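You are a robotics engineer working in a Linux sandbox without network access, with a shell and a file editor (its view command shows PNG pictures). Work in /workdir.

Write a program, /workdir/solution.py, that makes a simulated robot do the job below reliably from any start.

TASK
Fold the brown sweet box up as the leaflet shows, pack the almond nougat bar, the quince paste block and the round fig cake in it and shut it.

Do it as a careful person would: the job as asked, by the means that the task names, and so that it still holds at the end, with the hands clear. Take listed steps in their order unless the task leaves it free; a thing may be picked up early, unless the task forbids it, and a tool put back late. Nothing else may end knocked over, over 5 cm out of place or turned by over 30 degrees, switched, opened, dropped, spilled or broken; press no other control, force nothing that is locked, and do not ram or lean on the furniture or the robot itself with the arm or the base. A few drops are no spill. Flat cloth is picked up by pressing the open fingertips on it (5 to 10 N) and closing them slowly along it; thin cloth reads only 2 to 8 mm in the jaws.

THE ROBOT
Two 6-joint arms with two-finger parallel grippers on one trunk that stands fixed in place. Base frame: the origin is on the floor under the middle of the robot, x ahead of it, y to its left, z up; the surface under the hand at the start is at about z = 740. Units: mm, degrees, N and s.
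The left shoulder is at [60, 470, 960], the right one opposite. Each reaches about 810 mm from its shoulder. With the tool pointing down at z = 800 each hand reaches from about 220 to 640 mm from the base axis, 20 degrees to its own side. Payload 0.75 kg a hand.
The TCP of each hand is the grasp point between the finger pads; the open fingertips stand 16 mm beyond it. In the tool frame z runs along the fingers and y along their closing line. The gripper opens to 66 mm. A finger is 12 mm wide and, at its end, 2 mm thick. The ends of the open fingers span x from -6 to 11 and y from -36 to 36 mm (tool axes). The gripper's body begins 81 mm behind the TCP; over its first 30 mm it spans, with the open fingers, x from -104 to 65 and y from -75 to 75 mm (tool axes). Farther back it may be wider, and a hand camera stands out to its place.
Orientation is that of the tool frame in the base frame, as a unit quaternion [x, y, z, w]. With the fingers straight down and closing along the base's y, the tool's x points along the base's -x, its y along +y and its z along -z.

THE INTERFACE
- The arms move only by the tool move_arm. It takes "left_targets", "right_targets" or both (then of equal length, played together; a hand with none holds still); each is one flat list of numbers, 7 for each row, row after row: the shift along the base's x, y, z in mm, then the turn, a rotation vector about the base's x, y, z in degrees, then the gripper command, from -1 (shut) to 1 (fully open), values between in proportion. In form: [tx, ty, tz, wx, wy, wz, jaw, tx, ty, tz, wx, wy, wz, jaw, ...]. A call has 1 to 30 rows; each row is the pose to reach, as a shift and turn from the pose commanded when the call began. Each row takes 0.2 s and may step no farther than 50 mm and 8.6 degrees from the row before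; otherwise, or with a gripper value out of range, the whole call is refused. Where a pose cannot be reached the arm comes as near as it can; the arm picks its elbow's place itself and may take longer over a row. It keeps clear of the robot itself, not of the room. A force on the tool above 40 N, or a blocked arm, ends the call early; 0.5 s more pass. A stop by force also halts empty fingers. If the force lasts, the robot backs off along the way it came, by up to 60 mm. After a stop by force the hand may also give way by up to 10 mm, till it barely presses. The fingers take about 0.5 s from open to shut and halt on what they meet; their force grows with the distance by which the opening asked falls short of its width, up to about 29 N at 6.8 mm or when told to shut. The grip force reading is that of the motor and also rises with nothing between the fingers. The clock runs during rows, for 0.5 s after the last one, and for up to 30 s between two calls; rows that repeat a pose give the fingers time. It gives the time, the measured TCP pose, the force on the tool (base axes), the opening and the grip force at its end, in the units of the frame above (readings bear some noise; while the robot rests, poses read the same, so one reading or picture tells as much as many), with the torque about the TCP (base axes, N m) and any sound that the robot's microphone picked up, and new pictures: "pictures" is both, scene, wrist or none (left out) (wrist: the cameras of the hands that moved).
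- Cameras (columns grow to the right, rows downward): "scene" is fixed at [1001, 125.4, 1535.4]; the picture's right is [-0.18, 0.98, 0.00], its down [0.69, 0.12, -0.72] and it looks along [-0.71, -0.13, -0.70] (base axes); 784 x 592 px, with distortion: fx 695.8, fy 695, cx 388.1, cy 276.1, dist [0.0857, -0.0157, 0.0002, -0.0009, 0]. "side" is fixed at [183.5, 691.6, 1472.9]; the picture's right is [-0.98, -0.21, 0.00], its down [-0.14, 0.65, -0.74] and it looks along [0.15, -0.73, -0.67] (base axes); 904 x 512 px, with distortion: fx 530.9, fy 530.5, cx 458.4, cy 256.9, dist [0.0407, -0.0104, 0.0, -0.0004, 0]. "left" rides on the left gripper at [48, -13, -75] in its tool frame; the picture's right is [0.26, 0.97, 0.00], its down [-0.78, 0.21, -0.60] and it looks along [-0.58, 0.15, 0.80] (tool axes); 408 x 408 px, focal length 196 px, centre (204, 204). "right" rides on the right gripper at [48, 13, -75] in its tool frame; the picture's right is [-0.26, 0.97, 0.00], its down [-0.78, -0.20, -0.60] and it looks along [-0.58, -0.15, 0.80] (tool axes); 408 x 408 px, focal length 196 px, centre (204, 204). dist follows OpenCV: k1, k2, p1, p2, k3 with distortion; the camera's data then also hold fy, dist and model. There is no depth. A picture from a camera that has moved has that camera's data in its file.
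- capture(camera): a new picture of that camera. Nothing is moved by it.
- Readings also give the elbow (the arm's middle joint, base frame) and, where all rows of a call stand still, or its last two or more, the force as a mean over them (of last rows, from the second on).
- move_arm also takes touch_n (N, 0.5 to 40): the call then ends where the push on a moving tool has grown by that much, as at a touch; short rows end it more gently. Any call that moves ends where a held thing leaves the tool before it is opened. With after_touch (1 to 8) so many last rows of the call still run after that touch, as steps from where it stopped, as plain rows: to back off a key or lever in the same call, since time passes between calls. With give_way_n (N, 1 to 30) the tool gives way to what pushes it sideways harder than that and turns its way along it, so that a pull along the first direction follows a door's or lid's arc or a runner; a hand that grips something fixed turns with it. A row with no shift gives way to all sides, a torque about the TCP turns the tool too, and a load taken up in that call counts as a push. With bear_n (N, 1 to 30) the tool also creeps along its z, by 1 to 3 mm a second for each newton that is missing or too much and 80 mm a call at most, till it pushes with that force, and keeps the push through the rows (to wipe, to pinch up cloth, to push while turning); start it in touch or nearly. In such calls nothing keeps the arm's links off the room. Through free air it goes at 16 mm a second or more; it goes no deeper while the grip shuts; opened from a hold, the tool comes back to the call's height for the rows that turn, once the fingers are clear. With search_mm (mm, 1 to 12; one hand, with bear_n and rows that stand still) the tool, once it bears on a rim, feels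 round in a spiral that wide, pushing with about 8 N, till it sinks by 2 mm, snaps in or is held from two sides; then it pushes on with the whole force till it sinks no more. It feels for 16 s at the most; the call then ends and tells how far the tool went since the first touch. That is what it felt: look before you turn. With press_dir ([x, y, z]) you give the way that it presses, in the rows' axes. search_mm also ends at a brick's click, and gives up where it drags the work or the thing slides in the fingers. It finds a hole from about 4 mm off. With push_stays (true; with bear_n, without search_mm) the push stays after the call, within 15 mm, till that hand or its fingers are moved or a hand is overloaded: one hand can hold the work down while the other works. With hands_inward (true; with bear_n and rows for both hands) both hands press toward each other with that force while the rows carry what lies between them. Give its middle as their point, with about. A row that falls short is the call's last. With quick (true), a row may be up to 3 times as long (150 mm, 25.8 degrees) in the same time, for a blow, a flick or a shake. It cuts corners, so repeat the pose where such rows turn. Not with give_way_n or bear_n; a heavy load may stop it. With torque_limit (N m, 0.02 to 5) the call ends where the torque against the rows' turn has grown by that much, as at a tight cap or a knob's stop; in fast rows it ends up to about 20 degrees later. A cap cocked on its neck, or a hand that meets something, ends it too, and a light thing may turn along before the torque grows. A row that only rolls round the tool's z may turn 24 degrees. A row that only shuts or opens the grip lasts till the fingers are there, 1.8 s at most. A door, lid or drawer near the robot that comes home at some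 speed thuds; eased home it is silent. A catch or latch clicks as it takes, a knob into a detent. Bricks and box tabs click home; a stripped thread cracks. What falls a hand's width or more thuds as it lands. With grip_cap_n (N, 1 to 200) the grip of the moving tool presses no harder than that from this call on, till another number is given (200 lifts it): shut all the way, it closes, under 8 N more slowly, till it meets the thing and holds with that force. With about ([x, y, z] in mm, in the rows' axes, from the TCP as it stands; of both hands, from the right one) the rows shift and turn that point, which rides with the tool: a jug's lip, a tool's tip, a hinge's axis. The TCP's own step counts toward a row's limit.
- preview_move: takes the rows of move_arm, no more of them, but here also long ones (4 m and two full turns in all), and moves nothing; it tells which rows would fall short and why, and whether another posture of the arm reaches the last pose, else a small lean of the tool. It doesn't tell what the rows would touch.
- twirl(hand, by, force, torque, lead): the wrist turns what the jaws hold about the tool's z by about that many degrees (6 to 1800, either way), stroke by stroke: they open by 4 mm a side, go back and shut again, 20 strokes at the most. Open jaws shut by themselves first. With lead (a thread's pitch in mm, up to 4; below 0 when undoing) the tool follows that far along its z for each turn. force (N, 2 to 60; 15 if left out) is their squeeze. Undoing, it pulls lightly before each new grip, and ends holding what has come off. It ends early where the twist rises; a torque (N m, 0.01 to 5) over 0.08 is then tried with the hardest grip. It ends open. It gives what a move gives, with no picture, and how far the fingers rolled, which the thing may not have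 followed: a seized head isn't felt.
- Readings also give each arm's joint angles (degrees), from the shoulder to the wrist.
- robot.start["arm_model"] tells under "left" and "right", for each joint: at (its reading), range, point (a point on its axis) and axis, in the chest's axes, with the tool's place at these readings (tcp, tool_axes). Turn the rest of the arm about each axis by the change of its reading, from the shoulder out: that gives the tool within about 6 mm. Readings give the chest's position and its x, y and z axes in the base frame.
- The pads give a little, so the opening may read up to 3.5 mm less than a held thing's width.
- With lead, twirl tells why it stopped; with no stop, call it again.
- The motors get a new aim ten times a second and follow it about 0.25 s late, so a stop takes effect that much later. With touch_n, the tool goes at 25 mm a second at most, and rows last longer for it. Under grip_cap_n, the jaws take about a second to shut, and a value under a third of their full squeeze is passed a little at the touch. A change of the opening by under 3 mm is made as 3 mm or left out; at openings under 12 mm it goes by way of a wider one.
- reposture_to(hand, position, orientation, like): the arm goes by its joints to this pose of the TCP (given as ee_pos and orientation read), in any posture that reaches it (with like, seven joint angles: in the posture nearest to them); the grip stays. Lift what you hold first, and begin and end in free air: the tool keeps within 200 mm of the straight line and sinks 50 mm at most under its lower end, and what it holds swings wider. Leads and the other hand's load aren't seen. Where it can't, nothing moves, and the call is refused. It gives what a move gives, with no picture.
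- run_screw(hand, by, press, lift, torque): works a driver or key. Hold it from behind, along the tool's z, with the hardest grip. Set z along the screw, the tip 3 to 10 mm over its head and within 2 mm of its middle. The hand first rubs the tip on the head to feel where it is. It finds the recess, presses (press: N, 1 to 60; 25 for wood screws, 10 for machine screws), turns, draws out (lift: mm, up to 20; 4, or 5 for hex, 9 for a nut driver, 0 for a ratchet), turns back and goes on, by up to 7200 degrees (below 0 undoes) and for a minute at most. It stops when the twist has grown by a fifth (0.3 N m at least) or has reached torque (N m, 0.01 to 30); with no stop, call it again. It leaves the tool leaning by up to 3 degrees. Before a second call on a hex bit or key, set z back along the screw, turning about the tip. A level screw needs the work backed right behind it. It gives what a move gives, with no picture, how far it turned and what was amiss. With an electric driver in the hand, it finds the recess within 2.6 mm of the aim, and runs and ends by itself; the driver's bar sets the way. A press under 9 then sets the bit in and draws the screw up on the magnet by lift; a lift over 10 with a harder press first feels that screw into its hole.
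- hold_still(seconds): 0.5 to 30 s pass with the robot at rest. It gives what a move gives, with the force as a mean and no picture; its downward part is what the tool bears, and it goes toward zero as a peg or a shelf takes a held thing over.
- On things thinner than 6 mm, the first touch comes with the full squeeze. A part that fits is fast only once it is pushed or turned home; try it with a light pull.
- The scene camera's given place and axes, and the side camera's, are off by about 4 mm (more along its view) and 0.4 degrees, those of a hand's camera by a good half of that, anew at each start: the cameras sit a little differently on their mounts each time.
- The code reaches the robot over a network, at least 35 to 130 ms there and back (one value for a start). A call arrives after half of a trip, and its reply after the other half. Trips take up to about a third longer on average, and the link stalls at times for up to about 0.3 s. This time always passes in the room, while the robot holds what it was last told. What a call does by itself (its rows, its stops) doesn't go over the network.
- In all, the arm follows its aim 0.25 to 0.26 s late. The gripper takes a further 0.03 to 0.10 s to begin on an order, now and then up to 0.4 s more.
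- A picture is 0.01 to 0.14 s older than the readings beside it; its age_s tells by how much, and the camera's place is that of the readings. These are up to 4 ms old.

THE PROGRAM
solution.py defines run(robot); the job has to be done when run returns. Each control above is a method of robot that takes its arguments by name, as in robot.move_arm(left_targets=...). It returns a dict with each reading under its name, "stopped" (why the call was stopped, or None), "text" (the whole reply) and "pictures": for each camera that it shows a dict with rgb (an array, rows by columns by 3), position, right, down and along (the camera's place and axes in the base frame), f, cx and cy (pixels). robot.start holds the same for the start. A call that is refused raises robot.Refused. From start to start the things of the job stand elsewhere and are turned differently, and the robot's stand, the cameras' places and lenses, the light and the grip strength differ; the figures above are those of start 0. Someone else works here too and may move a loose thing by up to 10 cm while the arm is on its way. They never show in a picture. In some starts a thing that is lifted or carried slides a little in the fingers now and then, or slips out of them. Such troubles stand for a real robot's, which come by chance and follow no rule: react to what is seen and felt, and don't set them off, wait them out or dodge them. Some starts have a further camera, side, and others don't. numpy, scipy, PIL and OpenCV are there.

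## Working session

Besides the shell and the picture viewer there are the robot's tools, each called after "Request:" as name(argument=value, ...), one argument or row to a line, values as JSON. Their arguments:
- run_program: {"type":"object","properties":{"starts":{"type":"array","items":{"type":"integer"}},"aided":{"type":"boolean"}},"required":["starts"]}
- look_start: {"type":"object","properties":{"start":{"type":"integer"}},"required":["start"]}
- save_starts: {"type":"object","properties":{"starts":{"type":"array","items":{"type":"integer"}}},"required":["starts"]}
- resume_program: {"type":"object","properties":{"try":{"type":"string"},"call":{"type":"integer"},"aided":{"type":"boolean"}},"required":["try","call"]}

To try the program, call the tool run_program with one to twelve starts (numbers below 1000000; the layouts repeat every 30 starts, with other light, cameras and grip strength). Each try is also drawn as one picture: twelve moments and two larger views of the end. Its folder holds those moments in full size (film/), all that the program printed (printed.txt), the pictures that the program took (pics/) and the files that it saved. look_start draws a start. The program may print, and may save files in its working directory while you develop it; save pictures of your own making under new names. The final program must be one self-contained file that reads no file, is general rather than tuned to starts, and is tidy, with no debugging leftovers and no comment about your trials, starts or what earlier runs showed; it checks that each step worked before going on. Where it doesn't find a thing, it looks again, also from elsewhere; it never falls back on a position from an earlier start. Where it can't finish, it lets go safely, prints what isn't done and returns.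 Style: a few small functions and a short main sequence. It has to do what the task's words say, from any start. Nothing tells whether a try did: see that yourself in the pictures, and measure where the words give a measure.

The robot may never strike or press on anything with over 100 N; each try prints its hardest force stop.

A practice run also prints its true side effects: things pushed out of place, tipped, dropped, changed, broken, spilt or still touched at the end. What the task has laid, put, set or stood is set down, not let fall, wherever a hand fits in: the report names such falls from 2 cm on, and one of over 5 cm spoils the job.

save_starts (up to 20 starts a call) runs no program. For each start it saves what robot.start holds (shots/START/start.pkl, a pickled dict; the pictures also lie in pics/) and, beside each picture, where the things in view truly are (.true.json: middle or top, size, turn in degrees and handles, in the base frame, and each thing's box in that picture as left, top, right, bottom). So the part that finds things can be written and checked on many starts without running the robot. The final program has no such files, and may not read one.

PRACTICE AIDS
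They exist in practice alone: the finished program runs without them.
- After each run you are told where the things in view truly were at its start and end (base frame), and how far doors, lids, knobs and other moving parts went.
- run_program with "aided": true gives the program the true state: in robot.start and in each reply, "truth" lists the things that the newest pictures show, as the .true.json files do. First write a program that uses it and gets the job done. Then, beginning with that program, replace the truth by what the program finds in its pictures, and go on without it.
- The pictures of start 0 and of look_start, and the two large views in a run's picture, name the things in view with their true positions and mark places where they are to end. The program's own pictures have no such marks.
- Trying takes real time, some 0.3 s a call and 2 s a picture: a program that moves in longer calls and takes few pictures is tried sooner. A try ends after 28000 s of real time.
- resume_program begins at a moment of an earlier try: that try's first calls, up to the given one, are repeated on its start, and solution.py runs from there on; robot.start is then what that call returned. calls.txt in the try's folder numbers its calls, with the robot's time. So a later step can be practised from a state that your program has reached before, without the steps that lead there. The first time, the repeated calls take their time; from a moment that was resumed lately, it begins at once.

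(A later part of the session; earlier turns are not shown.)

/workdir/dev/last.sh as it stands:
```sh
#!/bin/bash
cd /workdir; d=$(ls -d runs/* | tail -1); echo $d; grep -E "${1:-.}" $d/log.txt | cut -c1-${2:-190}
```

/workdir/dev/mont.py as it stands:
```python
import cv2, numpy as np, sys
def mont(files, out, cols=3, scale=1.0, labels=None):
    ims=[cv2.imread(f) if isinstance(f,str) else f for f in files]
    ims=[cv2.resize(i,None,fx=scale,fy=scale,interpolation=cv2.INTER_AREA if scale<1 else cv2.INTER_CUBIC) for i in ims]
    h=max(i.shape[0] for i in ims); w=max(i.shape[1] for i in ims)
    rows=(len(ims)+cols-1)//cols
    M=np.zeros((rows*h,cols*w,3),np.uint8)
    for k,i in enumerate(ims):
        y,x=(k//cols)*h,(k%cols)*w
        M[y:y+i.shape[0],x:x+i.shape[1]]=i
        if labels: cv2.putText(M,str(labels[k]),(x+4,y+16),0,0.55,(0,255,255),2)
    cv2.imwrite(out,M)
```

```bash
cd /workdir; cat src/d_motion.py
```

```text
# ------------------------------------------------------------------ moving

TIP = np.array([2.5, 0, 16.0])  # the middle of the fingertips in the tool frame
OPEN = 66.0
DOWN = np.diag([-1.0, 1, -1])
GIVE = np.array([0.5, 0.216, 0.252, 0.73, 0.7, 2.0])  # degrees that each joint yields per N m
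SAG = np.array([0, 0.16, 0.185, 0.55, 0.42, 0])  # degrees per N m of the arm's own weight
DRAG = np.array([[0.3, 0.2, 0.28, 0.15, 0.13, 0.3], [0, 0.075, 0.065, 0, 0, 0]])  # friction: flat, by weight


class Failed(Exception):
    """A step that cannot be finished."""


def tool(tip, along, closing, finger=0.0):
    """The tool pose with its fingers along `along`, and the fingertip at tool y = finger on `tip`."""
    z = unit(along)
    y = unit(closing - (closing @ z) * z)
    R = np.array([np.cross(y, z), y, z]).T
    return pose(R, np.asarray(tip, float) - R @ (TIP + finger * Y))


class Aim:
    """A true tool pose with its finger gap and the force that the fingertips are to exert."""

    def __init__(self, T, gap, force=(0, 0, 0)):
        self.T, self.gap, self.force = T, gap, np.asarray(force, float)

    def toward(self, other, share):
        return Aim(nudged(self.T, step_between(self.T, other.T) * share),
                   self.gap + (other.gap - self.gap) * share, self.force + (other.force - self.force) * share)


class Arm:
    """One arm: its readings, the pose last commanded, and where it truly is."""

    def __init__(self, hand, world, start):
        self.hand, self.world, self.chain = hand, world, world.chains[hand]
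        self.update(start)
        self.restart(self.read)

    def update(self, reply):
        hand = self.hand
        self.read = pose(Rotation.from_quat(reply[hand + "_orientation"]).as_matrix(), reply[hand + "_ee_pos"])
        self.q = np.array(reply[hand + "_joint angles"])[Chain.JOINTS]
        self.width, self.force = reply[hand + "_grip_width"], np.array(reply[hand + "_ft_force"])

    def restart(self, commanded):
        self.commanded, self.aim = commanded, Aim(self.true, self.width)
        self.planned = self.strained = self.q
        self.heading, self.trim = np.zeros(6), np.zeros(6)

    @property
    def true(self):
        return self.world.correction(self.hand, self.q) @ self.read

    def solve(self, T, q):
        """The joint readings near q at which the tool truly is at T, or None if out of reach."""
        error = self.world[self.hand + " joints"]
        q = self.chain.ik(inv(self.world.foot(self.hand)) @ T, q + error)
        return q - error if q is not None and self.chain.margin(q - error) > 0.3 else None

    def posture(self, T):
        """The joint readings, with the elbow up and the wrist unflipped, that put the tool at T, or None."""
        x, y, _ = T[:3, 3] - self.chain.points[0]
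        for roll in (0, 120, -120):
            q = self.solve(T, np.array([np.degrees(np.arctan2(y, x)) * self.chain.axes[0, 2], 30, 90, 0, 60, roll]))
            if q is not None and q[4] > 0:
                return q
        return None

    def at(self, q):
        return self.world.foot(self.hand) @ self.chain.fk(q + self.world[self.hand + " joints"])

    def command_for(self, aim):
        """The pose to command so that the soft joints end up at the aim and exert its force."""
        q = self.solve(nudged(aim.T, self.trim), self.planned)
        if q is None:
            raise Failed(f"the {self.hand} hand cannot reach {aim.T[:3, 3].round()}")
        weight, push = self.chain.weight(q), self.chain.torques(q, TIP, aim.force)
        strained = q + 0.2 * GIVE * push
        self.heading = np.clip(self.heading + (strained - self.strained) / 0.1, -1, 1)
        self.planned, self.strained = q, strained
        q = q - SAG * weight + GIVE * push + (DRAG[0] + DRAG[1] * np.abs(weight - push)) * self.heading
        return self.chain.fk(np.clip(q, *(self.chain.limits + [0.2, -0.2]).T))


class Rig:
    """The robot with what it knows of its world."""

    def __init__(self, robot):
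        self.robot = robot
        self.world = World({hand: Chain(robot.start, hand) for hand in HANDS})
        self.arms = {hand: Arm(hand, self.world, robot.start) for hand in HANDS}
        self.fixed = [name for name in robot.start["pictures"] if name not in HANDS]

    def move(self, paths, speed=25, rest=0, **options):
        """Take arms through their aims in step, at most `speed` mm a row."""
        rows = {arm: [] for arm in paths}
        for aims in zip(*paths.values()):
            count = 1 + int(max(
                max(np.linalg.norm(span[:3]) / speed, np.linalg.norm(span[3:]) / 6)
                + np.linalg.norm(aim.force - arm.aim.force) / 6
                for arm, aim in zip(paths, aims) for span in [step_between(arm.aim.T @ pose(p=TIP), aim.T @ pose(p=TIP))]))
            for arm, aim in zip(paths, aims):
                steps = [arm.aim.toward(aim, (k + 1) / count) for k in range(count)]
                rows[arm] += [(arm.command_for(step), step.gap) for step in steps]
                arm.aim = aim
        rows = {arm: r + r[-1:] * rest for arm, r in rows.items()}
        for first in range(0, len(rows[arm]), 30):
            reply = self.send({arm: r[first:first + 30] for arm, r in rows.items()}, **options)
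            if reply["stopped"]:
                raise Failed(reply["stopped"])
        return reply

    def send(self, rows, **options):
        targets = {arm.hand + "_targets": [float(v) for T, gap in r for v in (
            *step_between(arm.commanded, T), np.clip(2 * gap / OPEN - 1, -1, 1))] for arm, r in rows.items()}
        reply = self.robot.move_arm(**targets, **options)
        for arm in self.arms.values():
            arm.update(reply)
        for arm, r in rows.items():
            arm.commanded = r[-1][0]
            if reply["stopped"]:
                arm.restart(arm.chain.fk(arm.q - SAG * arm.chain.weight(arm.q)))
        return reply

    def go(self, arm, T, gap=None, force=(0, 0, 0), **options):
        return self.move({arm: [Aim(T, arm.aim.gap if gap is None else gap, force)]}, **options)

    def reposture(self, arm, T):
        """Go by the joints to a pose as it is read; the commanded pose is known from then on."""
        arm.update(self.robot.reposture_to(
            hand=arm.hand, position=T[:3, 3].tolist(), orientation=Rotation.from_matrix(T[:3, :3]).as_quat().tolist()))
        arm.restart(T)

    def wait(self, seconds):
        reply = self.robot.hold_still(seconds=seconds)
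        for arm in self.arms.values():
            arm.update(reply)

    def view(self, name):
        picture = self.robot.capture(camera=name)["pictures"][name]
        return View(name, picture, self.arms[name].q if name in HANDS else None)
```

```bash
cd /workdir; cat src/e_fold.py
```

```text
# ------------------------------------------------------------------ folding
# Steps are planned in the box frame with X away from the robot; for a blank that lies the other
# way round they are mirrored and the hands swap their parts.

SET = 0.62  # the share of a bend that a crease keeps


def facing(along, closing):
    return tool(0 * X, along, np.asarray(closing, float))[:3, :3]


def tilted(toward, degrees):
    """The turn that leans an upright tool's wrist toward a level direction."""
    return rot(np.cross(Z, toward), degrees)


class Job:
    """The rig, with the hand at the front wall and the hand at the lid."""

    def __init__(self, rig):
        self.rig, self.world = rig, rig.world
        self.sense = 1 if self.world.box[0, 0] > 0 else -1
        self.lidder, self.fronter = (rig.arms[hand] for hand in HANDS[::self.sense])

    def name(self, kind, side):
        return kind + ("R" if side * self.sense > 0 else "L")

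    def aim(self, point, R, gap, force=(0, 0, 0), on=TIP, box=None):
        """The aim that puts the tool's point `on` at a point of the box."""
        frame = (self.world.box if box is None else box) @ np.diag([self.sense, 1, 1, 1])
        T = frame @ pose(R, np.asarray(point, float) - R @ on) @ np.diag([1, self.sense, 1, 1])
        return Aim(T, gap, frame[:3, :3] @ np.asarray(force, float))

    def travel(self, goals, height=85):
        """Stop pushing, then go up, across by the joints, and down to the goals."""
        def raised(T):
            return pose(p=max(TABLE + height - apply(T, TIP)[2], 0) * Z) @ T

        paths = {}
        for arm, goal in goals.items():
            here, gap = arm.aim.T, arm.aim.gap
            ends = arm.solve(raised(here), arm.planned), arm.posture(raised(goal.T))
            if any(q is None for q in ends):
                raise Failed(f"the {arm.hand} hand has no way to {goal.T[:3, 3].round()}")
            paths[arm] = [Aim(here, gap)] + [Aim(raised(arm.at(q)), g) for q, g in zip(
                np.linspace(*ends, 4), np.linspace(gap, goal.gap, 4))] + [goal]
        return self.rig.move(paths)

    def look(self, *arms, shift=2.0):
        self.world.loosen(shift, shift / 3)
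        self.world.observe([self.rig.view(name) for name in self.rig.fixed + [arm.hand for arm in arms]])

    def resting(self, arm, x, y, tilt=28, z=1.5, force=0.0, box=None):
        """The aim of open fingertips on the card, with the wrist leaning toward its own end of the blank."""
        back = Y if arm is self.lidder else -Y
        R = tilted(back, tilt) @ facing(-Z, np.cross(Z, back))
        return self.aim([x, y, z], R, 50, -force * Z, TIP - 5.5 * X, box)

    def other(self, arm):
        return self.lidder if arm is self.fronter else self.fronter

    def hold(self, arm, *spot, force=25):
        self.travel({arm: self.resting(arm, *spot, z=12)})
        self.rig.move({arm: [self.resting(arm, *spot), self.resting(arm, *spot, force=force)]}, speed=6)

    def park(self, arm):
        side = np.sign(arm.chain.points[0][1])
        self.travel({arm: Aim(pose(DOWN, [340, side * 340, 900]), OPEN)})

    def work(self, arm, aims, **options):
        """Take one hand through its aims while the other, which holds the card down, leans against its push."""
        holder = self.other(arm)
        held = [Aim(holder.aim.T, holder.aim.gap, [*(-0.6 * aim.force[:2]), holder.aim.force[2]]) for aim in aims]
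        return self.rig.move({arm: aims, holder: held}, **options)

    def slide(self, x, y, yaw, spots):
        """Drag the blank to a place, with the hands pressing on it at these spots."""
        start, end = self.world["box"].copy(), np.array([x, self.sense * y, 90 + self.sense * (yaw - 90)])
        step = np.zeros(6)
        step[[0, 1, 5]] = end - start[[0, 1, 5]]
        step[5] = (step[5] + 180) % 360 - 180
        boxes = [nudged(self.world.box, step * share) for share in np.linspace(0, 1.15, 5)]
        paths = {}
        for arm, spot in spots.items():
            aims = [self.resting(arm, *spot, box=box) for box in boxes]
            way = unit(apply(aims[-1].T, TIP) - apply(aims[0].T, TIP) + 1e-6)
            paths[arm] = [aims[0]] + [Aim(aim.T, aim.gap, 9 * (0.4 * way - Z)) for aim in aims] + [
                aims[-1], self.resting(arm, *spot, z=12, box=boxes[-1])]
        self.travel({arm: self.resting(arm, *spot, z=12) for arm, spot in spots.items()})
        self.rig.move(paths, speed=10)
        self.world.x[self.world.part["box"]] += step
        self.look(*spots, shift=10)

    def pad(self, crease, out, beside, flip=1):
        """The aims of a finger pad behind a panel of the bottom, for each angle and radius of its swing."""
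        closing, hinge = flip * np.cross(beside, Z), np.cross(out, Z)
        corner = TIP + (closing @ out) * OPEN / 2 * Y + 6 * flip * X

        def at(angle, radius, push=0, lift=0, lean=13, roll=22, yaw=-3, above=0):
            R = rot(np.cross(beside, out), yaw) @ tilted(out, lean) @ tilted(beside, roll) @ facing(-Z, closing)
            panel = rot(hinge, angle)
            return self.aim(crease + panel @ (radius * out - CARD / 2 * Z) + above * Z, R, OPEN,
                            panel @ (lift * Z - push * out), corner)

        return at

    def swing(self, arm, crease, out, width, beside, flip=1):
        """Get a finger pad under the edge of a flat panel.

        One corner of the fingertip lifts the edge by friction as the hand rolls about the other,
        which stays on the table. A twist then hands the edge over to the pad above that lower corner.
        """
        at = self.pad(crease, out, beside, flip)
        self.travel({arm: at(0, width + 9, 0, 0, 7, -3, 12, 12)})
        self.work(arm, [at(0, width + off, push, -press, 7, -3, 12, 0.6)
                        for off, push, press in ((9, 0, 0), (8, 0, 4), (2, 5, 4), (1, 13, 4))]
                  + [at(0, width + 2, 13, -4, 7, 28, 12), at(0, width - 1, 13, -4, 13, 28, -6)], speed=4)
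        return at

    def raised(self, at, width, angles, grip, lean=13, roll=22):
        """The aims of a swing in which the fingertip creeps from the panel's edge to the radius `grip`."""
        return [at(angle, np.interp(angle, [10, 90], [width, grip]), np.interp(angle, [30, 60], [9, 0]), 3,
                   np.interp(angle, [40, 85], [13, lean]), np.interp(angle, [30, 80], [22, roll]),
                   above=np.interp(angle, [30, 70], [-5, 0])) for angle in angles]

    def crease(self, arm, fold, crease, out, width, beside, bend, flip=1, lean=13, roll=22):
        """Bend a flat panel well past upright and hold it there, so that it springs back to upright."""
        at = self.swing(arm, np.array(crease, float), out, width, beside, flip)
        self.work(arm, self.raised(at, width, np.linspace(12, 60, 5), width - 9, lean, roll), speed=6)
        self.rig.snap("raised", arm.hand)
        self.work(arm, self.raised(at, width, np.linspace(75, bend, 7), width - 9, lean, roll), speed=8)
        self.rig.wait(3)
        self.rig.snap("bent", arm.hand)
        self.work(arm, [at(angle, width - 7, 0, 0, lean, roll) for angle in np.linspace(bend - 15, bend * 0.45, 5)], speed=12)
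        self.world.expect(**{fold: (SET * (bend - 14), 6)})

    def side_wall(self, side):
        self.hold(self.lidder, -40 * side, 45)
        self.look(self.lidder)
        self.crease(self.fronter, self.name("side", side), [91.5 * side, -55, 0], side * X, 53, -Y, 148)
        self.world.expect(**{self.name(ear, side): (-3, 4) for ear in ("earF", "earB")})
        self.look(self.fronter)

    def ear(self, arm, side, end, bend=142):
        """Take an ear loosely between the fingers and turn it round its crease, well past square."""
        def at(angle, gap, z=20):
            turn = rot(Z, side * end * angle)
            return self.aim([side * 91.5, end * 93, z] + turn @ (42 * end * Y), turn @ rot(Z, -90 * side * end) @ DOWN, gap)

        self.travel({arm: at(-10, 56)})
        self.work(arm, [at(-10, 7)], rest=2)
        self.work(arm, [at(angle, 7) for angle in np.linspace(5, bend, 9)])
        self.rig.wait(2)
        self.work(arm, [at(bend - 25, 10), at(85, 20), at(80, 40), at(80, 40, 85)])
        self.world.expect(**{self.name("earF" if end < 0 else "earB", side): (70, 8)})

    def front_wall(self):
        at = self.swing(self.fronter, -96.5 * Y, -Y, 112, -X)
        self.work(self.fronter, self.raised(at, 112, np.linspace(6, 104, 13), 92), speed=8)
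        self.rig.wait(2)
        self.rig.snap("front", self.fronter.hand, "scene")
        self.work(self.fronter, [at(70, 100), at(50, 104), at(35, 125)], speed=12)
        self.world.expect(front=(45, 8), top=(0, 4), inner=(0, 4))

    def straighten(self, side):
        at = self.pad(np.array([91.5 * side, -40, 0]), side * X, -Y)
        self.travel({self.fronter: at(50, 52)}, 110)
        self.work(self.fronter, [at(75, 44), at(94, 44, 0, 1.5), at(70, 46)], speed=6)

    def inner_wall(self):
        """One finger rolls the inner wall over and down while the other backs the front wall; then they pinch both."""
        arm = self.fronter

        def at(y, z, lean, gap, push=(0, 0)):
            return self.aim([0, y, z], tilted(-Y, lean) @ DOWN, gap, (0, *push), TIP + gap / 2 * Y)

        self.travel({arm: at(-205, 62, 35, 54)}, 125)
        self.work(arm, [at(-150, 75, 35, 54), at(-120, 92, 35, 54), at(-99, 98, 35, 54, (3, 0)),
                        at(-78, 96, 35, 54, (3, -1)), at(-61, 86, 35, 54, (2, -2))], speed=6)
        self.work(arm, [at(-52, 72, 32, 56, (1, -3)), at(-49, 55, 25, 55, (0, -4)), at(-50, 38, 17, 51, (0, -4)),
                        at(-57, 22, 8, 43, (0, -4)), at(-66, 11, -3, 37, (0, -4)), at(-72, 8, -14, 39, (-3, -3)),
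                        at(-72, 13, -14, 39, (-4, 1))], speed=4)
        self.rig.snap("roll", arm.hand)
        self.work(arm, [at(-76, 15, -14, 28), at(-82, 17, -14, 21), at(-88, 19, -13, 12), Aim(at(-88, 19, -8, 14).T, 0),
                        Aim(at(-88, 17, 0, 10).T, 0)], speed=1, rest=1)
        self.rig.snap("pinch", arm.hand)
        self.work(arm, [Aim(at(-88, 17, 0, 10).T, 0)], rest=4, grip_cap_n=7)
        self.rig.snap("light", arm.hand)
        self.work(arm, [Aim(at(-88, 6, 0, 10).T, 0, -10 * Z)], speed=2, rest=2)
        self.rig.snap("down", arm.hand)
        self.work(arm, [at(-73, 9, 0, 40)], rest=3, grip_cap_n=200)
        self.work(arm, [at(-73, 90, 0, 40)])

    def back_wall(self):
        """Scoop the lid up between the fingers, draw the back wall upright by it, and lay it down again."""
        arm, hinge = self.lidder, 96.5 * Y

        def at(angle, radius, lean, gap, pull=0, finger=1):
            return self.aim(hinge + rot(X, angle) @ [0, radius, -finger * CARD / 2], tilted(Y, lean) @ DOWN, gap,
                            rot(X, angle) @ (pull * Y), TIP + finger * gap / 2 * Y)

        pad = self.swing(arm, hinge, Y, 280, X, -1)
        self.work(arm, [pad(0, 277, 9, -2, 32, 16), pad(0, 270, 4, -1, 48, 4), at(2, 250, 50, OPEN)], speed=4)
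        self.work(arm, [at(18, 240, 50, OPEN), at(30, 222, 50, 36), at(32, 205, 50, 16)], speed=16)
        self.work(arm, [at(32, 205, 50, 2)], rest=4)
        self.rig.snap("in", arm.hand, "scene")
        self.work(arm, [at(angle, 215, 93 - angle, 2, 9) for angle in np.linspace(40, 60, 3)], speed=12)
        self.rig.snap("60", "scene")
        self.work(arm, [at(angle, 216, 95 - angle, 2, 9) for angle in np.linspace(70, 100, 4)], speed=12)
        self.rig.wait(2)
        self.rig.snap("back", arm.hand, "scene")
        self.work(arm, [at(angle, 216, 90 - angle, 2, 2) for angle in np.linspace(85, 40, 5)], speed=16)
        self.rig.snap("half", "scene")
        self.work(arm, [at(angle, 228, lean, OPEN, finger=-1) for angle, lean in ((35, 45), (20, 20), (0.5, -3))], speed=16)
        self.rig.snap("flat", "scene")

    def carry(self, arm, start, end, width):
        """Take a sweet from one tool pose to another."""
        up = pose(p=30 * Z)
        self.travel({arm: Aim(up @ start, OPEN)})
        self.rig.go(arm, start, speed=8)
        self.rig.go(arm, start, 0, rest=6, grip_cap_n=10)
        self.travel({arm: Aim(up @ end, 0)})
        self.rig.go(arm, end, speed=6, rest=1)
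        self.rig.go(arm, end, min(width + 14, OPEN), rest=2)
        self.rig.go(arm, up @ up @ end, speed=12, grip_cap_n=200)

    def poke(self, arm, point, lean, gap=0, force=(0, 0, 0)):
        """The aim of a hand that leans toward its own end of the box, with its lower fingertip at a point."""
        back = Y if arm is self.lidder else -Y
        return self.aim(point, tilted(back, lean) @ DOWN, gap, force, TIP + gap / 2 * back)

    def lift_lid(self):
        arm = self.lidder

        def at(angle, radius, lean, push=0):
            return self.poke(arm, 96.5 * Y + rot(X, angle) @ (radius * Y), lean, 0, -push * Y)

        self.travel({arm: at(3, 256, 44), self.fronter: self.poke(self.fronter, [0, -108, 32], 50)})
        self.rig.move({arm: [at(0.3, 246, 45)], self.fronter: [self.poke(self.fronter, [0, -98.5, 32], 50)]}, speed=5)
        self.rig.move({arm: [at(0.2, 233, 45, 2)]}, speed=4)
        self.rig.move({arm: [at(4, 230, 54, 2), at(9, 223, 63, 1), at(14, 210, 70)]}, speed=5)
        self.rig.move({arm: [at(20, 195, 70), at(36, 185, 70), at(54, 172, 70)]}, speed=12)
        self.rig.snap("behind", "scene")
        self.rig.move({arm: [at(40, 90, 67)]}, speed=10)
        self.rig.snap("low", "scene")
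        self.rig.move({arm: [at(6, 64, 47)]}, speed=6)
        self.rig.snap("foot", "scene")
        self.rig.move({arm: [at(6, 48, 47, 2)] + [at(angle, 46, lean, 1) for angle, lean in ((20, 51), (40, 55), (60, 55))]}, speed=4)
        self.rig.snap("60", "scene")
        self.rig.move({arm: [at(75, 43, 55, 1), at(86, 40, 55, 2)]}, speed=4)
        self.rig.snap("86", "scene")

    def shut(self):
        H, F = self.lidder, self.fronter

        def roll(opening):
            return self.poke(H, [0, 98, 40], opening + 11.5, OPEN, -2 * Y)

        def on_flap(opening, flap, off=0):
            return self.poke(F, outside("flap", 26, off, back=90, lid=90 - opening, flap=flap), 50)

        self.rig.move({H: [roll(44)]}, speed=3, rest=3)
        self.rig.snap("44", "scene", "side")
        self.rig.move({H: [roll(a) for a in np.linspace(42, 24, 8)]})
        self.rig.snap("24", "scene", F.hand)
        self.rig.move({F: [self.poke(F, [0, -130, 70], 50), self.poke(F, [0, -125, 115], 50), on_flap(24, 60, 10)]}, speed=12)
        self.rig.move({F: [on_flap(24, a) for a in np.linspace(65, 106, 5)]}, speed=3)
        self.rig.snap("flap", "scene", F.hand)
        steps = np.linspace(22, 10, 7)
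        self.rig.move({F: [on_flap(a, 106) for a in steps], H: [roll(a) for a in steps]}, speed=4)
        self.rig.snap("in", "scene", F.hand)
        self.rig.move({F: [self.poke(F, [0, -104, 66], 45), self.poke(F, [0, -104, 105], 25), self.poke(F, [0, -78, 100], 15)]}, speed=10)
        self.rig.snap("off", "scene")
        self.rig.move({F: [self.poke(F, [0, -80, 55], 15), self.poke(F, [0, -80, 54], 15, 0, -8 * Z)], H: [roll(3)] * 2}, speed=4)
        self.rig.wait(3)
        self.rig.snap("pressed", "scene", F.hand)


def outside(panel, radius, off=0, **angles):
    """A point outside a panel's middle line, in the box frame, so far from its crease."""
    return apply(panel_frames(np.eye(4), angles)[panel], PANELS[panel][1] + [0, radius, -CARD / 2 - off])
```

```bash
cd /workdir; cat src/c_vision.py; cat dev/lib.py
```

```text
# ------------------------------------------------------------------ seeing


def camera_pose(picture):
    axes = np.array([picture["right"], picture["down"], picture["along"]]).T
    return pose(Rotation.from_matrix(axes).as_matrix(), picture["position"])


def project(picture, camera, points):
    q = (points - camera[:3, 3]) @ camera[:3, :3]
    depth = np.maximum(q[..., 2], 5)
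    x, y = q[..., 0] / depth, q[..., 1] / depth
    if "dist" in picture:
        k1, k2, p1, p2, k3 = picture["dist"]
        r = np.minimum(x * x + y * y, 1.5)
        bend = 1 + k1 * r + k2 * r * r + k3 * r ** 3
        x, y = (x * bend + 2 * p1 * x * y + p2 * (r + 2 * x * x),
                y * bend + p1 * (r + 2 * y * y) + 2 * p2 * x * y)
    return np.stack([picture["f"] * x + picture["cx"],
                     picture.get("fy", picture["f"]) * y + picture["cy"]], -1)


def first_hit(frames, eye, points):
    """How far along each ray (0 at the eye, 1 at the point) card is first met, and which panel."""
    reach, which = np.full(len(points), np.inf), np.full(len(points), -1)
    for index, name in enumerate(NAMES):
        back = inv(frames[name])
        e, d = apply(back, eye), (points - eye) @ back[:3, :3].T
        t = (np.sign(e[2]) * CARD / 2 - e[2]) / (d[:, 2] + 1e-9)
        hit = (t > 0) & (t < reach) & in_polygon(PANELS[name][3], e + t[:, None] * d)
        reach[hit], which[hit] = t[hit], index
    return reach, which


class View:
    """One picture, with the arm's joint readings if its camera rides on a hand."""

    def __init__(self, name, picture, q=None):
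        self.name, self.picture, self.q = name, picture, q
        self.read = camera_pose(picture)
        rgb = picture["rgb"].astype(np.float32)
        red, green, blue = np.moveaxis(np.log(rgb + 12), 2, 0)
        self.channels = red - green, green - blue, np.log(rgb.mean(2) + 10), rgb.max(2)

    def profiles(self, uv, normal, offsets):
        along = np.c_[-normal[:, 1], normal[:, 0]][:, None]
        line = uv[:, None] + offsets[:, None] * normal[:, None]
        lines = np.array([line + k * along for k in (-1.5, 0, 1.5)])
        return [map_coordinates(c, [lines[..., 1], lines[..., 0]], order=1, mode="nearest").mean(0)
                for c in self.channels]


def visible_marks(view, camera, frames, angles):
    """The marks that should show: their rows, places, pixels and outward normals in the picture."""
    eye, kind, panel = camera[:3, 3], MARKS[:, 4], MARKS[:, 5].astype(int)
    F = np.array([frames[name] for name in NAMES])[panel]
    points = np.einsum("nij,nj->ni", F[:, :3, :2], MARKS[:, :2]) + F[:, :3, 3]
    outward, face = np.einsum("nij,nj->ni", F[:, :3, :2], MARKS[:, 2:4]), F[:, :3, 2]
    facing = np.sign(((eye - points) * face).sum(1))
    rim_shows = (kind == CUT) & (((eye - points) * outward).sum(1) > 0)
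    points = points + face * (CARD / 2 * np.where(rim_shows, -facing, facing))[:, None]
    distance = np.linalg.norm(points - eye, axis=1)
    across = np.cross(np.cross(face, outward), points - eye)
    across *= (np.sign((across * outward).sum(1)) / (np.linalg.norm(across, axis=1) + 1e-9))[:, None]
    uv = project(view.picture, camera, points)
    normal = project(view.picture, camera, points + np.cross(face, outward)) - uv
    normal = np.c_[normal[:, 1], -normal[:, 0]] / (np.linalg.norm(normal, axis=1)[:, None] + 1e-9)
    normal *= np.sign(((project(view.picture, camera, points + across) - uv) * normal).sum(1))[:, None]
    size = np.array(view.channels[0].shape[::-1])
    shown = ((points - eye) @ camera[:3, 2] > 20) & (uv > 3).all(1) & (uv < size - 4).all(1)
    reach, which = first_hit(frames, eye, points)
    shown &= (reach > 1 - 4 / distance) | (which == panel)
    pixel = (distance / view.picture["f"])[:, None]
    beyond = [first_hit(frames, eye, points + across * np.maximum(k * pixel, k))[1] for k in (2.5, 5)]
    bent = np.abs([0] + [angles[name] for name in FOLDS])[panel] > 8
    shown &= np.where(kind == CUT, (beyond[0] < 0) & (beyond[1] < 0), (facing > 0) & ~bent)
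    return MARKS[shown], points[shown], uv[shown], normal[shown]


def find_marks(view, kind, uv, normal, span):
    """Search along each normal for its mark; gives which were found, and where."""
    offsets = np.arange(-span - 6, span + 6.1, 0.5)
    red, _, light, value = view.profiles(uv, normal, offsets)
    lit = minimum_filter1d(value, 13) > 55
    cut = -gaussian_filter1d(red, 2.5, order=1) * 6.3 / 0.06 * lit
    cut *= np.roll(red, 6, 1) > -0.03
    flanks = np.minimum(np.roll(red, 12, 1), np.roll(red, -12, 1)) > -0.02
    slit = gaussian_filter1d(light, 2.5, order=2) * 80 * flanks
    crease = gaussian_filter1d(light, 5, order=2) * 2400
    crease *= (minimum_filter1d(red, 25) > -0.02) & (minimum_filter1d(value, 25) > 70)
    score = np.choose(kind.astype(int)[:, None], [cut, slit, crease])[:, 12:-12]
    offsets = offsets[12:-12]
    best = (np.minimum(score, 4 + score / 20) * np.exp(-0.5 * (offsets / span) ** 2)).argmax(1)
    inner, rows = np.clip(best, 1, len(offsets) - 2), np.arange(len(best))
    a, b, c = (score[rows, inner + k] for k in (-1, 0, 1))
    shift = offsets[inner] + np.clip(0.25 * (a - c) / (a - 2 * b + c - 1e-9), -1, 1)
    return (b > 1) & (best == inner), uv + shift[:, None] * normal


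class World:
    """What is known of the box, the arms' joint errors and the cameras' mounts, with its spread."""

    SPREADS = {
        "box": [30, 30, 0.3, 0.05, 0.05, 8], "folds": [0.05] * len(FOLDS),
        "left joints": [1.5, 1.2, 1.5, 3, 3, 3.5], "right joints": [1.5, 1.2, 1.5, 3, 3, 3.5],
        "left foot": [1.5] * 3 + [0.2] * 3, "right foot": [1.5] * 3 + [0.2] * 3,
        "left": [2, 2, 2, 0.3, 0.3, 0.3], "right": [2, 2, 2, 0.3, 0.3, 0.3],
        "scene": [5, 5, 5, 0.4, 0.4, 0.4], "side": [5, 5, 5, 0.4, 0.4, 0.4],
        "left play": [0.7] * 3 + [0.15] * 3, "right play": [0.7] * 3 + [0.15] * 3,
    }

    def __init__(self, chains):
        self.chains = chains
        ends = np.cumsum([len(s) for s in self.SPREADS.values()])
        self.part = {k: np.arange(e - len(s), e) for (k, s), e in zip(self.SPREADS.items(), ends)}
        self.x = np.zeros(ends[-1])
        self.cov = np.diag(np.concatenate(list(self.SPREADS.values())) ** 2)

    def __getitem__(self, key):
        return self.x[self.part[key]]

    def reset(self, index, value, spread):
        self.x[index] = value
        self.cov[index, :] = self.cov[:, index] = 0
        self.cov[index, index] = np.square(spread)

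    def expect(self, **folds):
        """Give folds a new guess, each as (angle, spread)."""
        for name, (angle, spread) in folds.items():
            self.reset(self.part["folds"][FOLDS.index(name)], angle, spread)

    def loosen(self, shift, turn):
        index = self.part["box"][[0, 1, 5]]
        self.cov[index, index] += np.square([shift, shift, turn])

    @property
    def box(self):
        x = self["box"]
        return pose(from_rotvec([x[3], x[4], 0]) @ rot(Z, x[5]), x[:3])

    @property
    def angles(self):
        return dict(zip(FOLDS, self["folds"]))

    @property
    def frames(self):
        return panel_frames(self.box, self.angles)

    def correction(self, hand, q):
        """The map from where a hand is read to where it is."""
        chain = self.chains[hand]
        return self.foot(hand) @ chain.fk(q + self[hand + " joints"]) @ inv(chain.fk(q))

    def foot(self, hand):
        """How the arm as a whole stands off its nominal place."""
        shoulder = pose(p=self.chains[hand].points[1])
        return nudged(shoulder, self[hand + " foot"]) @ inv(shoulder)

    def camera(self, view):
        mount = self[view.name]
        camera = view.read @ pose(from_rotvec(mount[3:]), mount[:3])
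        if view.q is None:
            return camera
        return nudged(self.correction(view.name, view.q) @ camera, self[view.name + " play"])

    def slopes(self, view, camera, frames, points, panel, normal):
        """How each point's distance from its mark in the picture changes with the state."""
        uv = project(view.picture, camera, points)
        g = np.array([((project(view.picture, camera, points + 0.1 * a) - uv) * normal).sum(1) * 10
                      for a in (X, Y, Z)]).T

        def turning(point, axes):
            return np.radians(np.cross(points - point, g) @ np.transpose(axes))

        J = np.zeros((len(points), len(self.x)))
        J[:, self.part["box"]] = np.c_[g, turning(self["box"][:3], np.eye(3))]
        for k, name in enumerate(FOLDS):
            F, (_, point, axis, _) = frames[name], PANELS[name]
            J[:, self.part["folds"][k]] = turning(apply(F, point), F[:3, :3] @ axis) * CARRIES[panel, k]
        J[:, self.part[view.name]] = -np.c_[g @ camera[:3, :3], turning(camera[:3, 3], camera[:3, :3].T)]
        if view.q is not None:
            J[:, self.part[view.name + " play"]] = -np.c_[g, turning(camera[:3, 3], np.eye(3))]
            _, pivots, axes = self.chains[view.name].links(view.q + self[view.name + " joints"])
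            J[:, self.part[view.name + " foot"]] = -np.c_[g, turning(pivots[1], np.eye(3))]
            J[:, self.part[view.name + " joints"]] = -np.array(list(map(turning, pivots, axes))).T
        return J, uv

    def observe(self, views, rounds=7):
        """Fit the state to these pictures, narrowing the search round by round."""
        for hand in HANDS:
            self.reset(self.part[hand + " play"], 0, self.SPREADS[hand + " play"])
        prior, known, spread = self.x.copy(), np.linalg.inv(self.cov), self.cov
        for step in range(rounds):
            found, frames = [], self.frames
            for view in views:
                camera = self.camera(view)
                marks, points, uv, normal = visible_marks(view, camera, frames, self.angles)
                panel = marks[:, 5].astype(int)
                J, _ = self.slopes(view, camera, frames, points, panel, normal)
                doubt = np.sqrt(np.einsum("ni,ij,nj->n", J, spread, J))
                span = np.clip(2.2 * doubt * 0.62 ** step, 2.5, 40)
                usable = span < np.array([99, 20, 9])[marks[:, 4].astype(int)]
                seen, where = np.zeros(len(span), bool), uv.copy()
                for low, high in ((0, 3), (3, 5), (5, 9), (9, 16), (16, 26), (26, 40)):
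                    pick = usable & (span > low) & (span <= high)
                    if pick.any():
                        seen[pick], where[pick] = find_marks(view, marks[pick, 4], uv[pick], normal[pick], high)
                miss = ((uv - where) * normal).sum(1)
                found.append((J[seen], miss[seen], span[seen], marks[seen]))
                view.tally = marks, seen & (np.abs(miss) < 1.5), uv, where
            J, miss, span, marks = (np.concatenate(part) for part in zip(*found))
            move = np.zeros(len(self.x))
            for _ in range(6):
                weight = np.where(marks[:, 4] == CREASE, 0.3, 1) / (0.45 * span) ** 2
                weight /= 1 + ((miss + J @ move) / (0.25 * span)) ** 2
                H = known + J.T @ (J * weight[:, None])
                move = -np.linalg.solve(H, J.T @ (weight * miss) + known @ (self.x - prior))
            self.x += move
        self.cov = np.linalg.inv(H)


import glob,os
for _f in sorted(glob.glob('/workdir/src/[a-y]_*.py')): exec(compile(open(_f).read(),_f,'exec'))
import pickle,json,time
from mont import mont
np.set_printoptions(suppress=True,precision=1,linewidth=170)
def draw(view,camera,frames,sc=1,col=(0,0,255),marks=True,lines=True):
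    c=view.picture
    im=cv2.resize(c['rgb'][:,:,::-1],None,fx=sc,fy=sc,interpolation=cv2.INTER_CUBIC)
    if lines:
      for n,(_,_,_,poly) in PANELS.items():
        P=np.c_[poly,np.zeros(len(poly))]
        for a,b in zip(P,np.roll(P,-1,0)):
            W=apply(frames[n],np.linspace(a,b,12)); W=W[(W-camera[:3,3])@camera[:3,2]>10]
            if len(W)>1:
                uv=np.clip((project(c,camera,W)+.5)*sc-.5,-5000,5000)
                cv2.polylines(im,[(uv*16).astype(np.int32)],False,col,1,cv2.LINE_AA,4)
    if marks and hasattr(view,'tally'):
        m,ok,uv,wh=view.tally[:4]
        for o,u in zip(ok,uv): cv2.circle(im,tuple(((u+.5)*sc).astype(int).tolist()),1,(255,0,0) if o else (0,255,255),-1)
    return im
def truthd(things):
    mp={'brown sweet box':'base','back wall':'back','front wall':'front','wall top':'top','inner wall':'inner','lid':'lid','lid flap':'flap','left side':'sideL','right side':'sideR','left lid wing':'wingL','right lid wing':'wingR','left back ear':'earBL','right back ear':'earBR','left front ear':'earFL','right front ear':'earFR'}
    return {mp.get(t['name'].replace('brown sweet box ',''),t['name']):t for t in things}
def start_truth(i):
    T={}
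    for c in ['scene','side','left','right']: T.update(truthd(json.load(open(f'/workdir/shots/{i%30}/pics/000_{c}.true.json'))['things']))
    return T
def true_box(i):
    T=start_truth(i); loc={'back':(0,123),'lid':(0,241),'flap':(0,354.6),'inner':(0,-182.6),'base':(0,0),'front':(0,-123),'top':(0,-153),'sideL':(-118,0),'sideR':(118,0),'wingL':(-107.8,244.7),'wingR':(107.8,244.7),'earBL':(-118,122.5),'earBR':(118,122.5),'earFL':(-118,-122.5)}
    a=np.array([complex(*v) for k,v in loc.items() if k in T]); b=np.array([complex(*T[k]['centre'][:2]) for k in loc if k in T])
    r=((b-b.mean())*np.conj(a-a.mean())).sum(); r/=abs(r); o=b.mean()-r*a.mean()
    return np.array([o.real,o.imag,741.5,0,0,np.degrees(np.angle(r))])
class Dev(Rig):
    def __init__(s,robot,resume=None):
        if resume:
            s.__dict__.update(pickle.load(open(resume,'rb'))); s.robot=robot
            for a in s.arms.values(): a.strained=getattr(a,'strained',a.planned)
        else: super().__init__(robot); s.n=0
        s.f=open('log.txt','w',buffering=1); s.t0=time.time(); s.calls=[]; s.shots=[]; s.seen={}; s.last={}; s.time=0
        s.L,s.R=s.arms['left'],s.arms['right']
    def log(s,*a): print(f'[{s.n} t={s.time} w={time.time()-s.t0:.0f}]',*a,file=s.f)
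    def send(s,rows,**o):
        r=super().send(rows,**o); s.n+=1; s.time=r['time_s']
        for a in rows:
            s.calls.append((a.hand,[x[0] for x in rows[a]],a.q,a.planned,a.read,np.r_[a.force,r[a.hand+'_ft_torque']]))
            s.log(' ',a.hand[0],len(rows[a]),'tip',apply(inv(s.world.box)@a.true,TIP),'miss',step_between(inv(s.world.box)@a.aim.T@pose(p=TIP),inv(s.world.box)@a.true@pose(p=TIP))[:3],'w',a.width,r[a.hand+'_finger_force'],'F',a.force,r['stopped'] or '',[l for l in r['text'].split('\n') if 'sound' in l.lower() or 'reach' in l or 'heard' in l] or '')
        return r
    def wait(s,t): super().wait(t); s.n+=1; s.onwait()
    def onwait(s): pass
    def reposture(s,a,T): super().reposture(a,T); s.n+=1
    def view(s,name):
        r=s.robot.capture(camera=name); s.n+=1
        v=View(name,r['pictures'][name],s.arms[name].q if name in HANDS else None); v.truth=truthd(r.get('truth') or []); v.n=s.n
        v.state=(s.world.x.copy(),s.world.cov.copy(),{h:(a.true,a.width) for h,a in s.arms.items()})
        s.seen.update(v.truth); s.last[name]=v
        pickle.dump((v.name,v.picture,v.q,v.truth,v.state),open(f'v{s.n:04d}_{name}.pkl','wb'))
        return v
    def snap(s,label,*names):
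        T={}
        for n in names:
            v=s.view(n); T.update(v.truth); s.shots.append((f'{s.n} {label}',v))
        b=T.get('base',{})
        s.log('SNAP',label,b.get('centre'),b.get('yaw'),b.get('tilt'),{k:t['now'] for k,t in T.items() if abs(t.get('now',0))>0.5})
        return T
    def mark(s,name):
        pickle.dump({k:v for k,v in s.__dict__.items() if k not in('robot','f','calls','shots','seen','last','onwait')},open(name+'.pkl','wb')); s.log('MARK',name,'call',s.n)
    def sheet(s,cols=4):
        ims=[]
        for l,v in s.shots:
            im=v.picture['rgb'][:,:,::-1]
            if v.q is None:
                c=project(v.picture,v.read,apply(s.world.box,[0,40,20])); d=np.linalg.norm(v.read[:3,3]-s.world.box[:3,3]); k=408/(560*v.picture['f']/d)
                im=cv2.warpAffine(im,np.array([[k,0,204-k*c[0]],[0,k,204-k*c[1]]]),(408,408),flags=cv2.INTER_CUBIC)
            ims.append(im.copy())
        if ims: mont(ims,'sheet.png',cols if len(ims)<13 else 6,1 if len(ims)<13 else .7,[l for l,v in s.shots])
        pickle.dump(s.calls,open('calls.pkl','wb'))
def guard(robot,f,resume=None):
    import traceback
    g=Dev(robot,resume)
    try: f(g)
    except Exception: g.log(traceback.format_exc()); print(traceback.format_exc()[-600:])
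    g.sheet()
def calibrate0(g,st):
    w=g.world; w.reset(w.part['box'],true_box(st),[3,3,.3,.05,.05,1])
    w.observe([View(n,g.robot.start['pictures'][n]) for n in g.fixed])
    P=[([340,150,900],25,10,20),([380,110,840],15,-15,100),([300,130,830],35,15,60),([340,90,850],30,-10,0)]
    for a,sg in((g.L,1),(g.R,-1)): g.reposture(a,pose(DOWN,[330,sg*330,980]))
    for a,sg in((g.L,1),(g.R,-1)):
        for p,t,u,v in P:
            g.go(a,pose(rot(X,-sg*t)@rot(Y,u)@rot(Z,-sg*v)@DOWN,np.array(p)*[1,sg,1]),speed=35,rest=1); w.observe([g.view(a.hand)])
        g.go(a,pose(DOWN,[330,sg*280,900]),speed=35)
    g.log('box',w['box'],'err',w['box']-true_box(st),[(h,w[h+' joints'],w[h]) for h in HANDS])
def _boxpts(x,y,z,n=3):
    return np.array(np.meshgrid(np.linspace(*x,n),np.linspace(*y,n),np.linspace(*z,n))).reshape(3,-1).T
def gripper_pts(gap,hand='right',n=10):
    F=[]
    for s in(1,-1):
        for z in np.r_[np.linspace(17,-42,2*n),-50,-60,-75]:
            k=min(17-z,59)/59; x0,x1=-4-28*k,8+19*k
            if z<-55: x0,x1=-27,18
            for x in np.linspace(x0,x1,5):
                for y in(gap/2+2*k,gap/2+2+27*k): F.append((x,s*y,z))
    s=1 if hand=='right' else -1
    body=np.r_[_boxpts((-36,22),(-76,76),(-103,-76),6),_boxpts((-110,-55),(-22,22),(-135,-90),4),_boxpts((40,60),(s*3,s*23),(-92,-70)),_boxpts((-35,30),(-35,35),(-230,-103),5)]
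    return np.array(F),body
def clearances(g,Ts):
    from scipy.spatial import cKDTree
    P={h:[apply(T,p) for p in gripper_pts(gap,h)] for h,(T,gap) in Ts.items()}; out={}
    for h,(F,Bd) in P.items():
        A=np.r_[F,Bd]; out[h[0]+'plat']=np.hypot(np.maximum(A[:,0]-185,0),np.maximum(np.maximum(A[:,2]-833,785-A[:,2]),0)).min(); out[h[0]+'table']=Bd[:,2].min()-740
    out['hands']=cKDTree(np.vstack(P['left'])).query(np.vstack(P['right']))[0].min()
    return out
class Dry(Dev):
    """no robot: checks reach and clearances"""
    def send(s,rows,**o):
        worst={}; tt={}
        for k in range(len(list(rows.values())[0])):
            for a,r in rows.items():
                q=a.chain.ik(r[k][0],a.q); j=step_between(a.commanded,r[k][0]); assert np.linalg.norm(j[:3])<50 and np.linalg.norm(j[3:])<8.6,j; a.q=q; a.commanded=a.read=r[k][0]; a.width=r[k][1]
                worst[a.hand[0]+'lim']=min(worst.get(a.hand[0]+'lim',99),a.chain.margin(q)); worst[a.hand[0]+'q5']=min(worst.get(a.hand[0]+'q5',99),abs(q[4]),abs(q[4]+s.world[a.hand+' joints'][4]))
            for h,a in s.arms.items():
                for key,d in touches(s.world.frames,a.true,a.width,h).items(): tt[h[0]+key]=min(tt.get(h[0]+key,99),round(d))
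            for n,v in clearances(s,{h:(a.true,a.width) for h,a in s.arms.items()}).items(): worst[n]=min(worst.get(n,999),v)
        s.n+=1; bad={n:round(float(v)) for n,v in worst.items() if v<{'lim':5,'q5':12,'plat':30,'table':10,'ands':20}[n[1:]]}
        bad.update({k:v for k,v in tt.items() if k[1]=='B' or s.verbose})
        a=list(rows)[0]
        if bad or s.verbose>1: print('dry',s.n,s.label,a.hand[0],apply(inv(s.world.box)@a.true,TIP).round(),'q',a.q.round(),bad)
        return {'stopped':None}
    label=''; verbose=False
    def wait(s,t): s.n+=1
    def move(s,paths,**o): return super().move({a:[Aim(x.T,x.gap) for x in p] for a,p in paths.items()},**o)
    def reposture(s,a,T): a.q=a.chain.ik(T,a.q); a.read=T; a.restart(T); s.n+=1
    def view(s,name): s.n+=1; return None
    def snap(s,label,*names): s.n+=len(names); s.label=label; return {}
    def mark(s,name): s.label=name
    def log(s,*a): pass
def dry(f,st=None,resume=None):
    class Rb: start=pickle.load(open(f'/workdir/shots/{st or 0}/start.pkl','rb'))
    cwd=os.getcwd(); os.chdir('/tmp'); g=Dry(Rb,resume); os.chdir(cwd); World.observe=lambda *a,**k:None
    for a in g.arms.values(): a.aim.force=a.aim.force*0; a.read=a.commanded=a.command_for(a.aim)
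    try: f(g); print('dry ok',g.n)
    except Failed as e: print('FAILED',e,[a.planned.round() for a in g.arms.values()])

def _grid(poly):
    P=np.array(poly); G=np.array(np.meshgrid(np.linspace(P[:,0].min()+.1,P[:,0].max()-.1,int(np.ptp(P[:,0])/5)+2),np.linspace(P[:,1].min()+.1,P[:,1].max()-.1,int(np.ptp(P[:,1])/5)+2))).reshape(2,-1).T
    G=G[in_polygon(poly,G)]; return np.c_[G,0*G[:,0]]
GRID={n:_grid(p[3]) for n,p in PANELS.items()}
def gripper_dist(P,gap,hand):
    x,y,z=P.T; k=np.clip(17-z,0,59)/59; ya=np.abs(y)-gap/2
    out=lambda *d:np.where(np.max(d,0)>0,np.linalg.norm(np.maximum(d,0),axis=0),np.max(d,0))
    fin=out(np.maximum(-4-28*k-x,x-8-19*k)*.92,np.maximum(-ya,(ya-2-27*k)*.9),np.maximum(z-17,-76-z))
    bx=lambda a,b,c:out(np.maximum(a[0]-x,x-a[1]),np.maximum(b[0]-y,y-b[1]),np.maximum(c[0]-z,z-c[1]))
    s=13 if hand=='right' else -13
    return fin,np.min([bx((-36,22),(-76,76),(-103,-76)),bx((-110,-55),(-22,22),(-135,-88)),bx((40,60),(s-10,s+10),(-92,-70)),bx((-35,30),(-35,35),(-230,-103))],0)
def touches(frames,T,gap,hand):
    o={}
    for n in NAMES:
        f,b=gripper_dist(apply(inv(T)@frames[n],GRID[n]),gap,hand)
        if f.min()<3: o['f:'+n]=f.min()-1.5
        if b.min()<7: o['B:'+n]=b.min()-1.5
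    return o
LOC={'back':(0,123),'lid':(0,241),'flap':(0,354.6),'inner':(0,-182.6),'base':(0,0),'front':(0,-123),'top':(0,-153),'sideL':(-118,0),'sideR':(118,0),'wingL':(-107.8,244.7),'wingR':(107.8,244.7),'earBL':(-118,122.5),'earBR':(118,122.5),'earFL':(-118,-122.5),'earFR':(118,-122.5)}
def box_from_truth(T):
    ang={k:t['now'] for k,t in T.items() if 'now' in t and k in FOLDS}; F=panel_frames(np.eye(4),ang)
    def known(k): return k=='base' or (k in ang and known(PANELS[k][0]))
    K=[k for k in LOC if k in T and known(k)]
    if len(K)<2: return None
    a=np.array([complex(*apply(F[k],[*LOC[k],0])[:2]) for k in K]); b=np.array([complex(*T[k]['centre'][:2]) for k in K])
    r=((b-b.mean())*np.conj(a-a.mean())).sum(); r/=abs(r); o=b.mean()-r*a.mean()
    return np.array([o.real,o.imag,np.degrees(np.angle(r))])
_look=Job.look
def _devlook(s,*a,**k):
    g=s.rig; g.seen={}; r=_look(s,*a,**k); T=g.seen
    if isinstance(g,Dry): return r
    b=box_from_truth(T) if T else None; e=s.world['box'][[0,1,5]]
    g.log('LOOK box',e,'err',None if b is None else (e-b+180)%360-180,' '.join(f"{k}={v:.0f}/{T[k]['now'] if k in T else '?'}" for k,v in s.world.angles.items() if abs(v)>1 or abs(T.get(k,{}).get('now',0))>1))
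    return r
Job.look=_devlook
def search_hold(j,holder,step,xs,ys,tilts=(10,20,28,35,42),top=6):
    from scipy.spatial import cKDTree
    g=j.rig; wk=j.other(holder); rec=[]; send=g.send
    def rs(rows,**o):
        for T,gap in rows.get(wk,[]):
            q=wk.chain.ik(T,wk.q); wk.q=q; wk.read=wk.commanded=T; rec.append(apply(pose(p=-7*Z)@wk.true,np.vstack(gripper_pts(gap,wk.hand,3))))
        return {'stopped':None}
    g.send=rs; fr=j.world.frames; step(); g.send=send; tree=cKDTree(np.vstack(rec[len(rec)//4:])); out=[]
    for x in xs:
      for y in ys:
        for t in tilts:
          for az in range(0,360,15):
            d=rot(Z,az)@X
            if d[1]*np.sign(holder.chain.points[0][1])<.3: continue
            for fl in(1,-1):
                a=j.aim([x,y,1.5],tilted(d,t)@facing(-Z,fl*np.cross(d,Z)),50,on=TIP+5.5*fl*X)
                P=apply(a.T,np.vstack(gripper_pts(50,holder.hand,3))); c=tree.query(P)[0].min()
                if c<15: continue
                pc=99
                for n in NAMES:
                    if abs(fr[n][2,2])<.9: pc=min(pc,*[v.min() for v in gripper_dist(apply(inv(a.T)@fr[n],GRID[n]),50,holder.hand)])
                if pc<6 or P[:,2].min()<738: continue
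                q=None
                for q6 in(0,120,-120):
                    q0=holder.q.copy(); q0[3:]=0,50,q6; q=holder.solve(a.T,q0)
                    if q is not None: break
                if q is None or holder.chain.margin(q)<9 or abs(q[4])<18: continue
                out.append((round(c),round(pc),x,y,t,az,fl,round(holder.chain.margin(q))))
    for o in sorted(out,reverse=True)[:top]: print('hands,panel,x,y,tilt,az,flip,margin',o)
```

```bash
cd /workdir; cat solution.py; cat dev/ev.sh; cat dev/show.py; ls runs/038_start19; ls runs/038_start19/pics | head -50
```

```text
import sys; sys.path.insert(0,'/workdir/dev')
from lib import *
def main(g):
    j=Job(g); F,H=j.fronter,j.lidder
    j.lift_lid(); g.mark('lifted')
    j.shut(); g.mark('shut')
    g.move({H:[j.poke(H,[0,112,60],20,OPEN)]},speed=5); g.snap('H off','scene'); j.park(H); j.park(F); g.wait(5)
    g.snap('end','scene','side')
P='/workdir/runs/036_start19/packed.pkl'
def run(robot): guard(robot,main,P)
if __name__=='__main__': Dry.verbose=0; dry(main,19,P)
#!/bin/bash
# usage: ev.sh [extra grep pattern] [folds to hide] [width]
bash /workdir/dev/last.sh "LOOK|SNAP|MARK|RES|Error|Fail|reach|heard|stop${1:+|$1}" 400 | sed "s/'//g; s/\.0,/,/g; s/\(${2:-earF.\|front\|inner\|earBL}\)\(: \|=\)[-0-9.\/?]*,\? \?//g; s/ t=[^]]*\]//" | cut -c1-${3:-200}
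import sys; sys.path.insert(0,'/workdir/dev')
from lib import *
# usage: show.py run cols [crop x0,y0,x1,y1|-] scale n...
run=sys.argv[1]; run=sorted(glob.glob('/workdir/runs/*'))[-1] if run=='-' else glob.glob(f'/workdir/runs/{run}*')[0]
cols=int(sys.argv[2]); crop=sys.argv[3]; sc=float(sys.argv[4]); ims=[];lab=[]
for n in sys.argv[5:]:
    f=glob.glob(f'{run}/v{int(n):04d}_*.pkl')[0]; name,pic,q,T,st=pickle.load(open(f,'rb')); im=pic['rgb'][:,:,::-1]
    if q is None:
        b=st[0][:3]; cam=camera_pose(pic); c=project(pic,cam,b+[0,0,20]); k=408/(460*pic['f']/np.linalg.norm(cam[:3,3]-b))
        im=cv2.warpAffine(im,np.array([[k,0,204-k*c[0]],[0,k,204-k*c[1]]]),(408,408),flags=cv2.INTER_CUBIC)
    if crop!='-': x0,y0,x1,y1=map(int,crop.split(',')); im=im[y0:y1,x0:x1]
    ims.append(cv2.resize(im,None,fx=sc,fy=sc,interpolation=cv2.INTER_CUBIC)); lab.append(n)
mont(ims,'/workdir/m1.png',cols,1,lab)
calls.pkl
calls.txt
film
film.png
lifted.pkl
log.txt
pics
printed.txt
sheet.png
solution.py
v0306_scene.pkl
v0308_scene.pkl
v0310_scene.pkl
v0312_scene.pkl
v0314_scene.pkl
v0316_scene.pkl
v0317_side.pkl
v0319_scene.pkl
v0320_right.pkl
v0323_scene.pkl
v0324_right.pkl
v0326_scene.pkl
v0327_right.pkl
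v0329_scene.pkl
358_right.json
358_right.png
364_scene.json
364_scene.png
366_scene.json
366_scene.png
368_scene.json
368_scene.png
370_scene.json
370_scene.png
372_scene.json
372_scene.png
374_scene.json
374_scene.png
375_side.json
375_side.png
377_scene.json
377_scene.png
378_right.json
378_right.png
381_scene.json
381_scene.png
382_right.json
382_right.png
384_scene.json
384_scene.png
385_right.json
385_right.png
387_scene.json
387_scene.png
```

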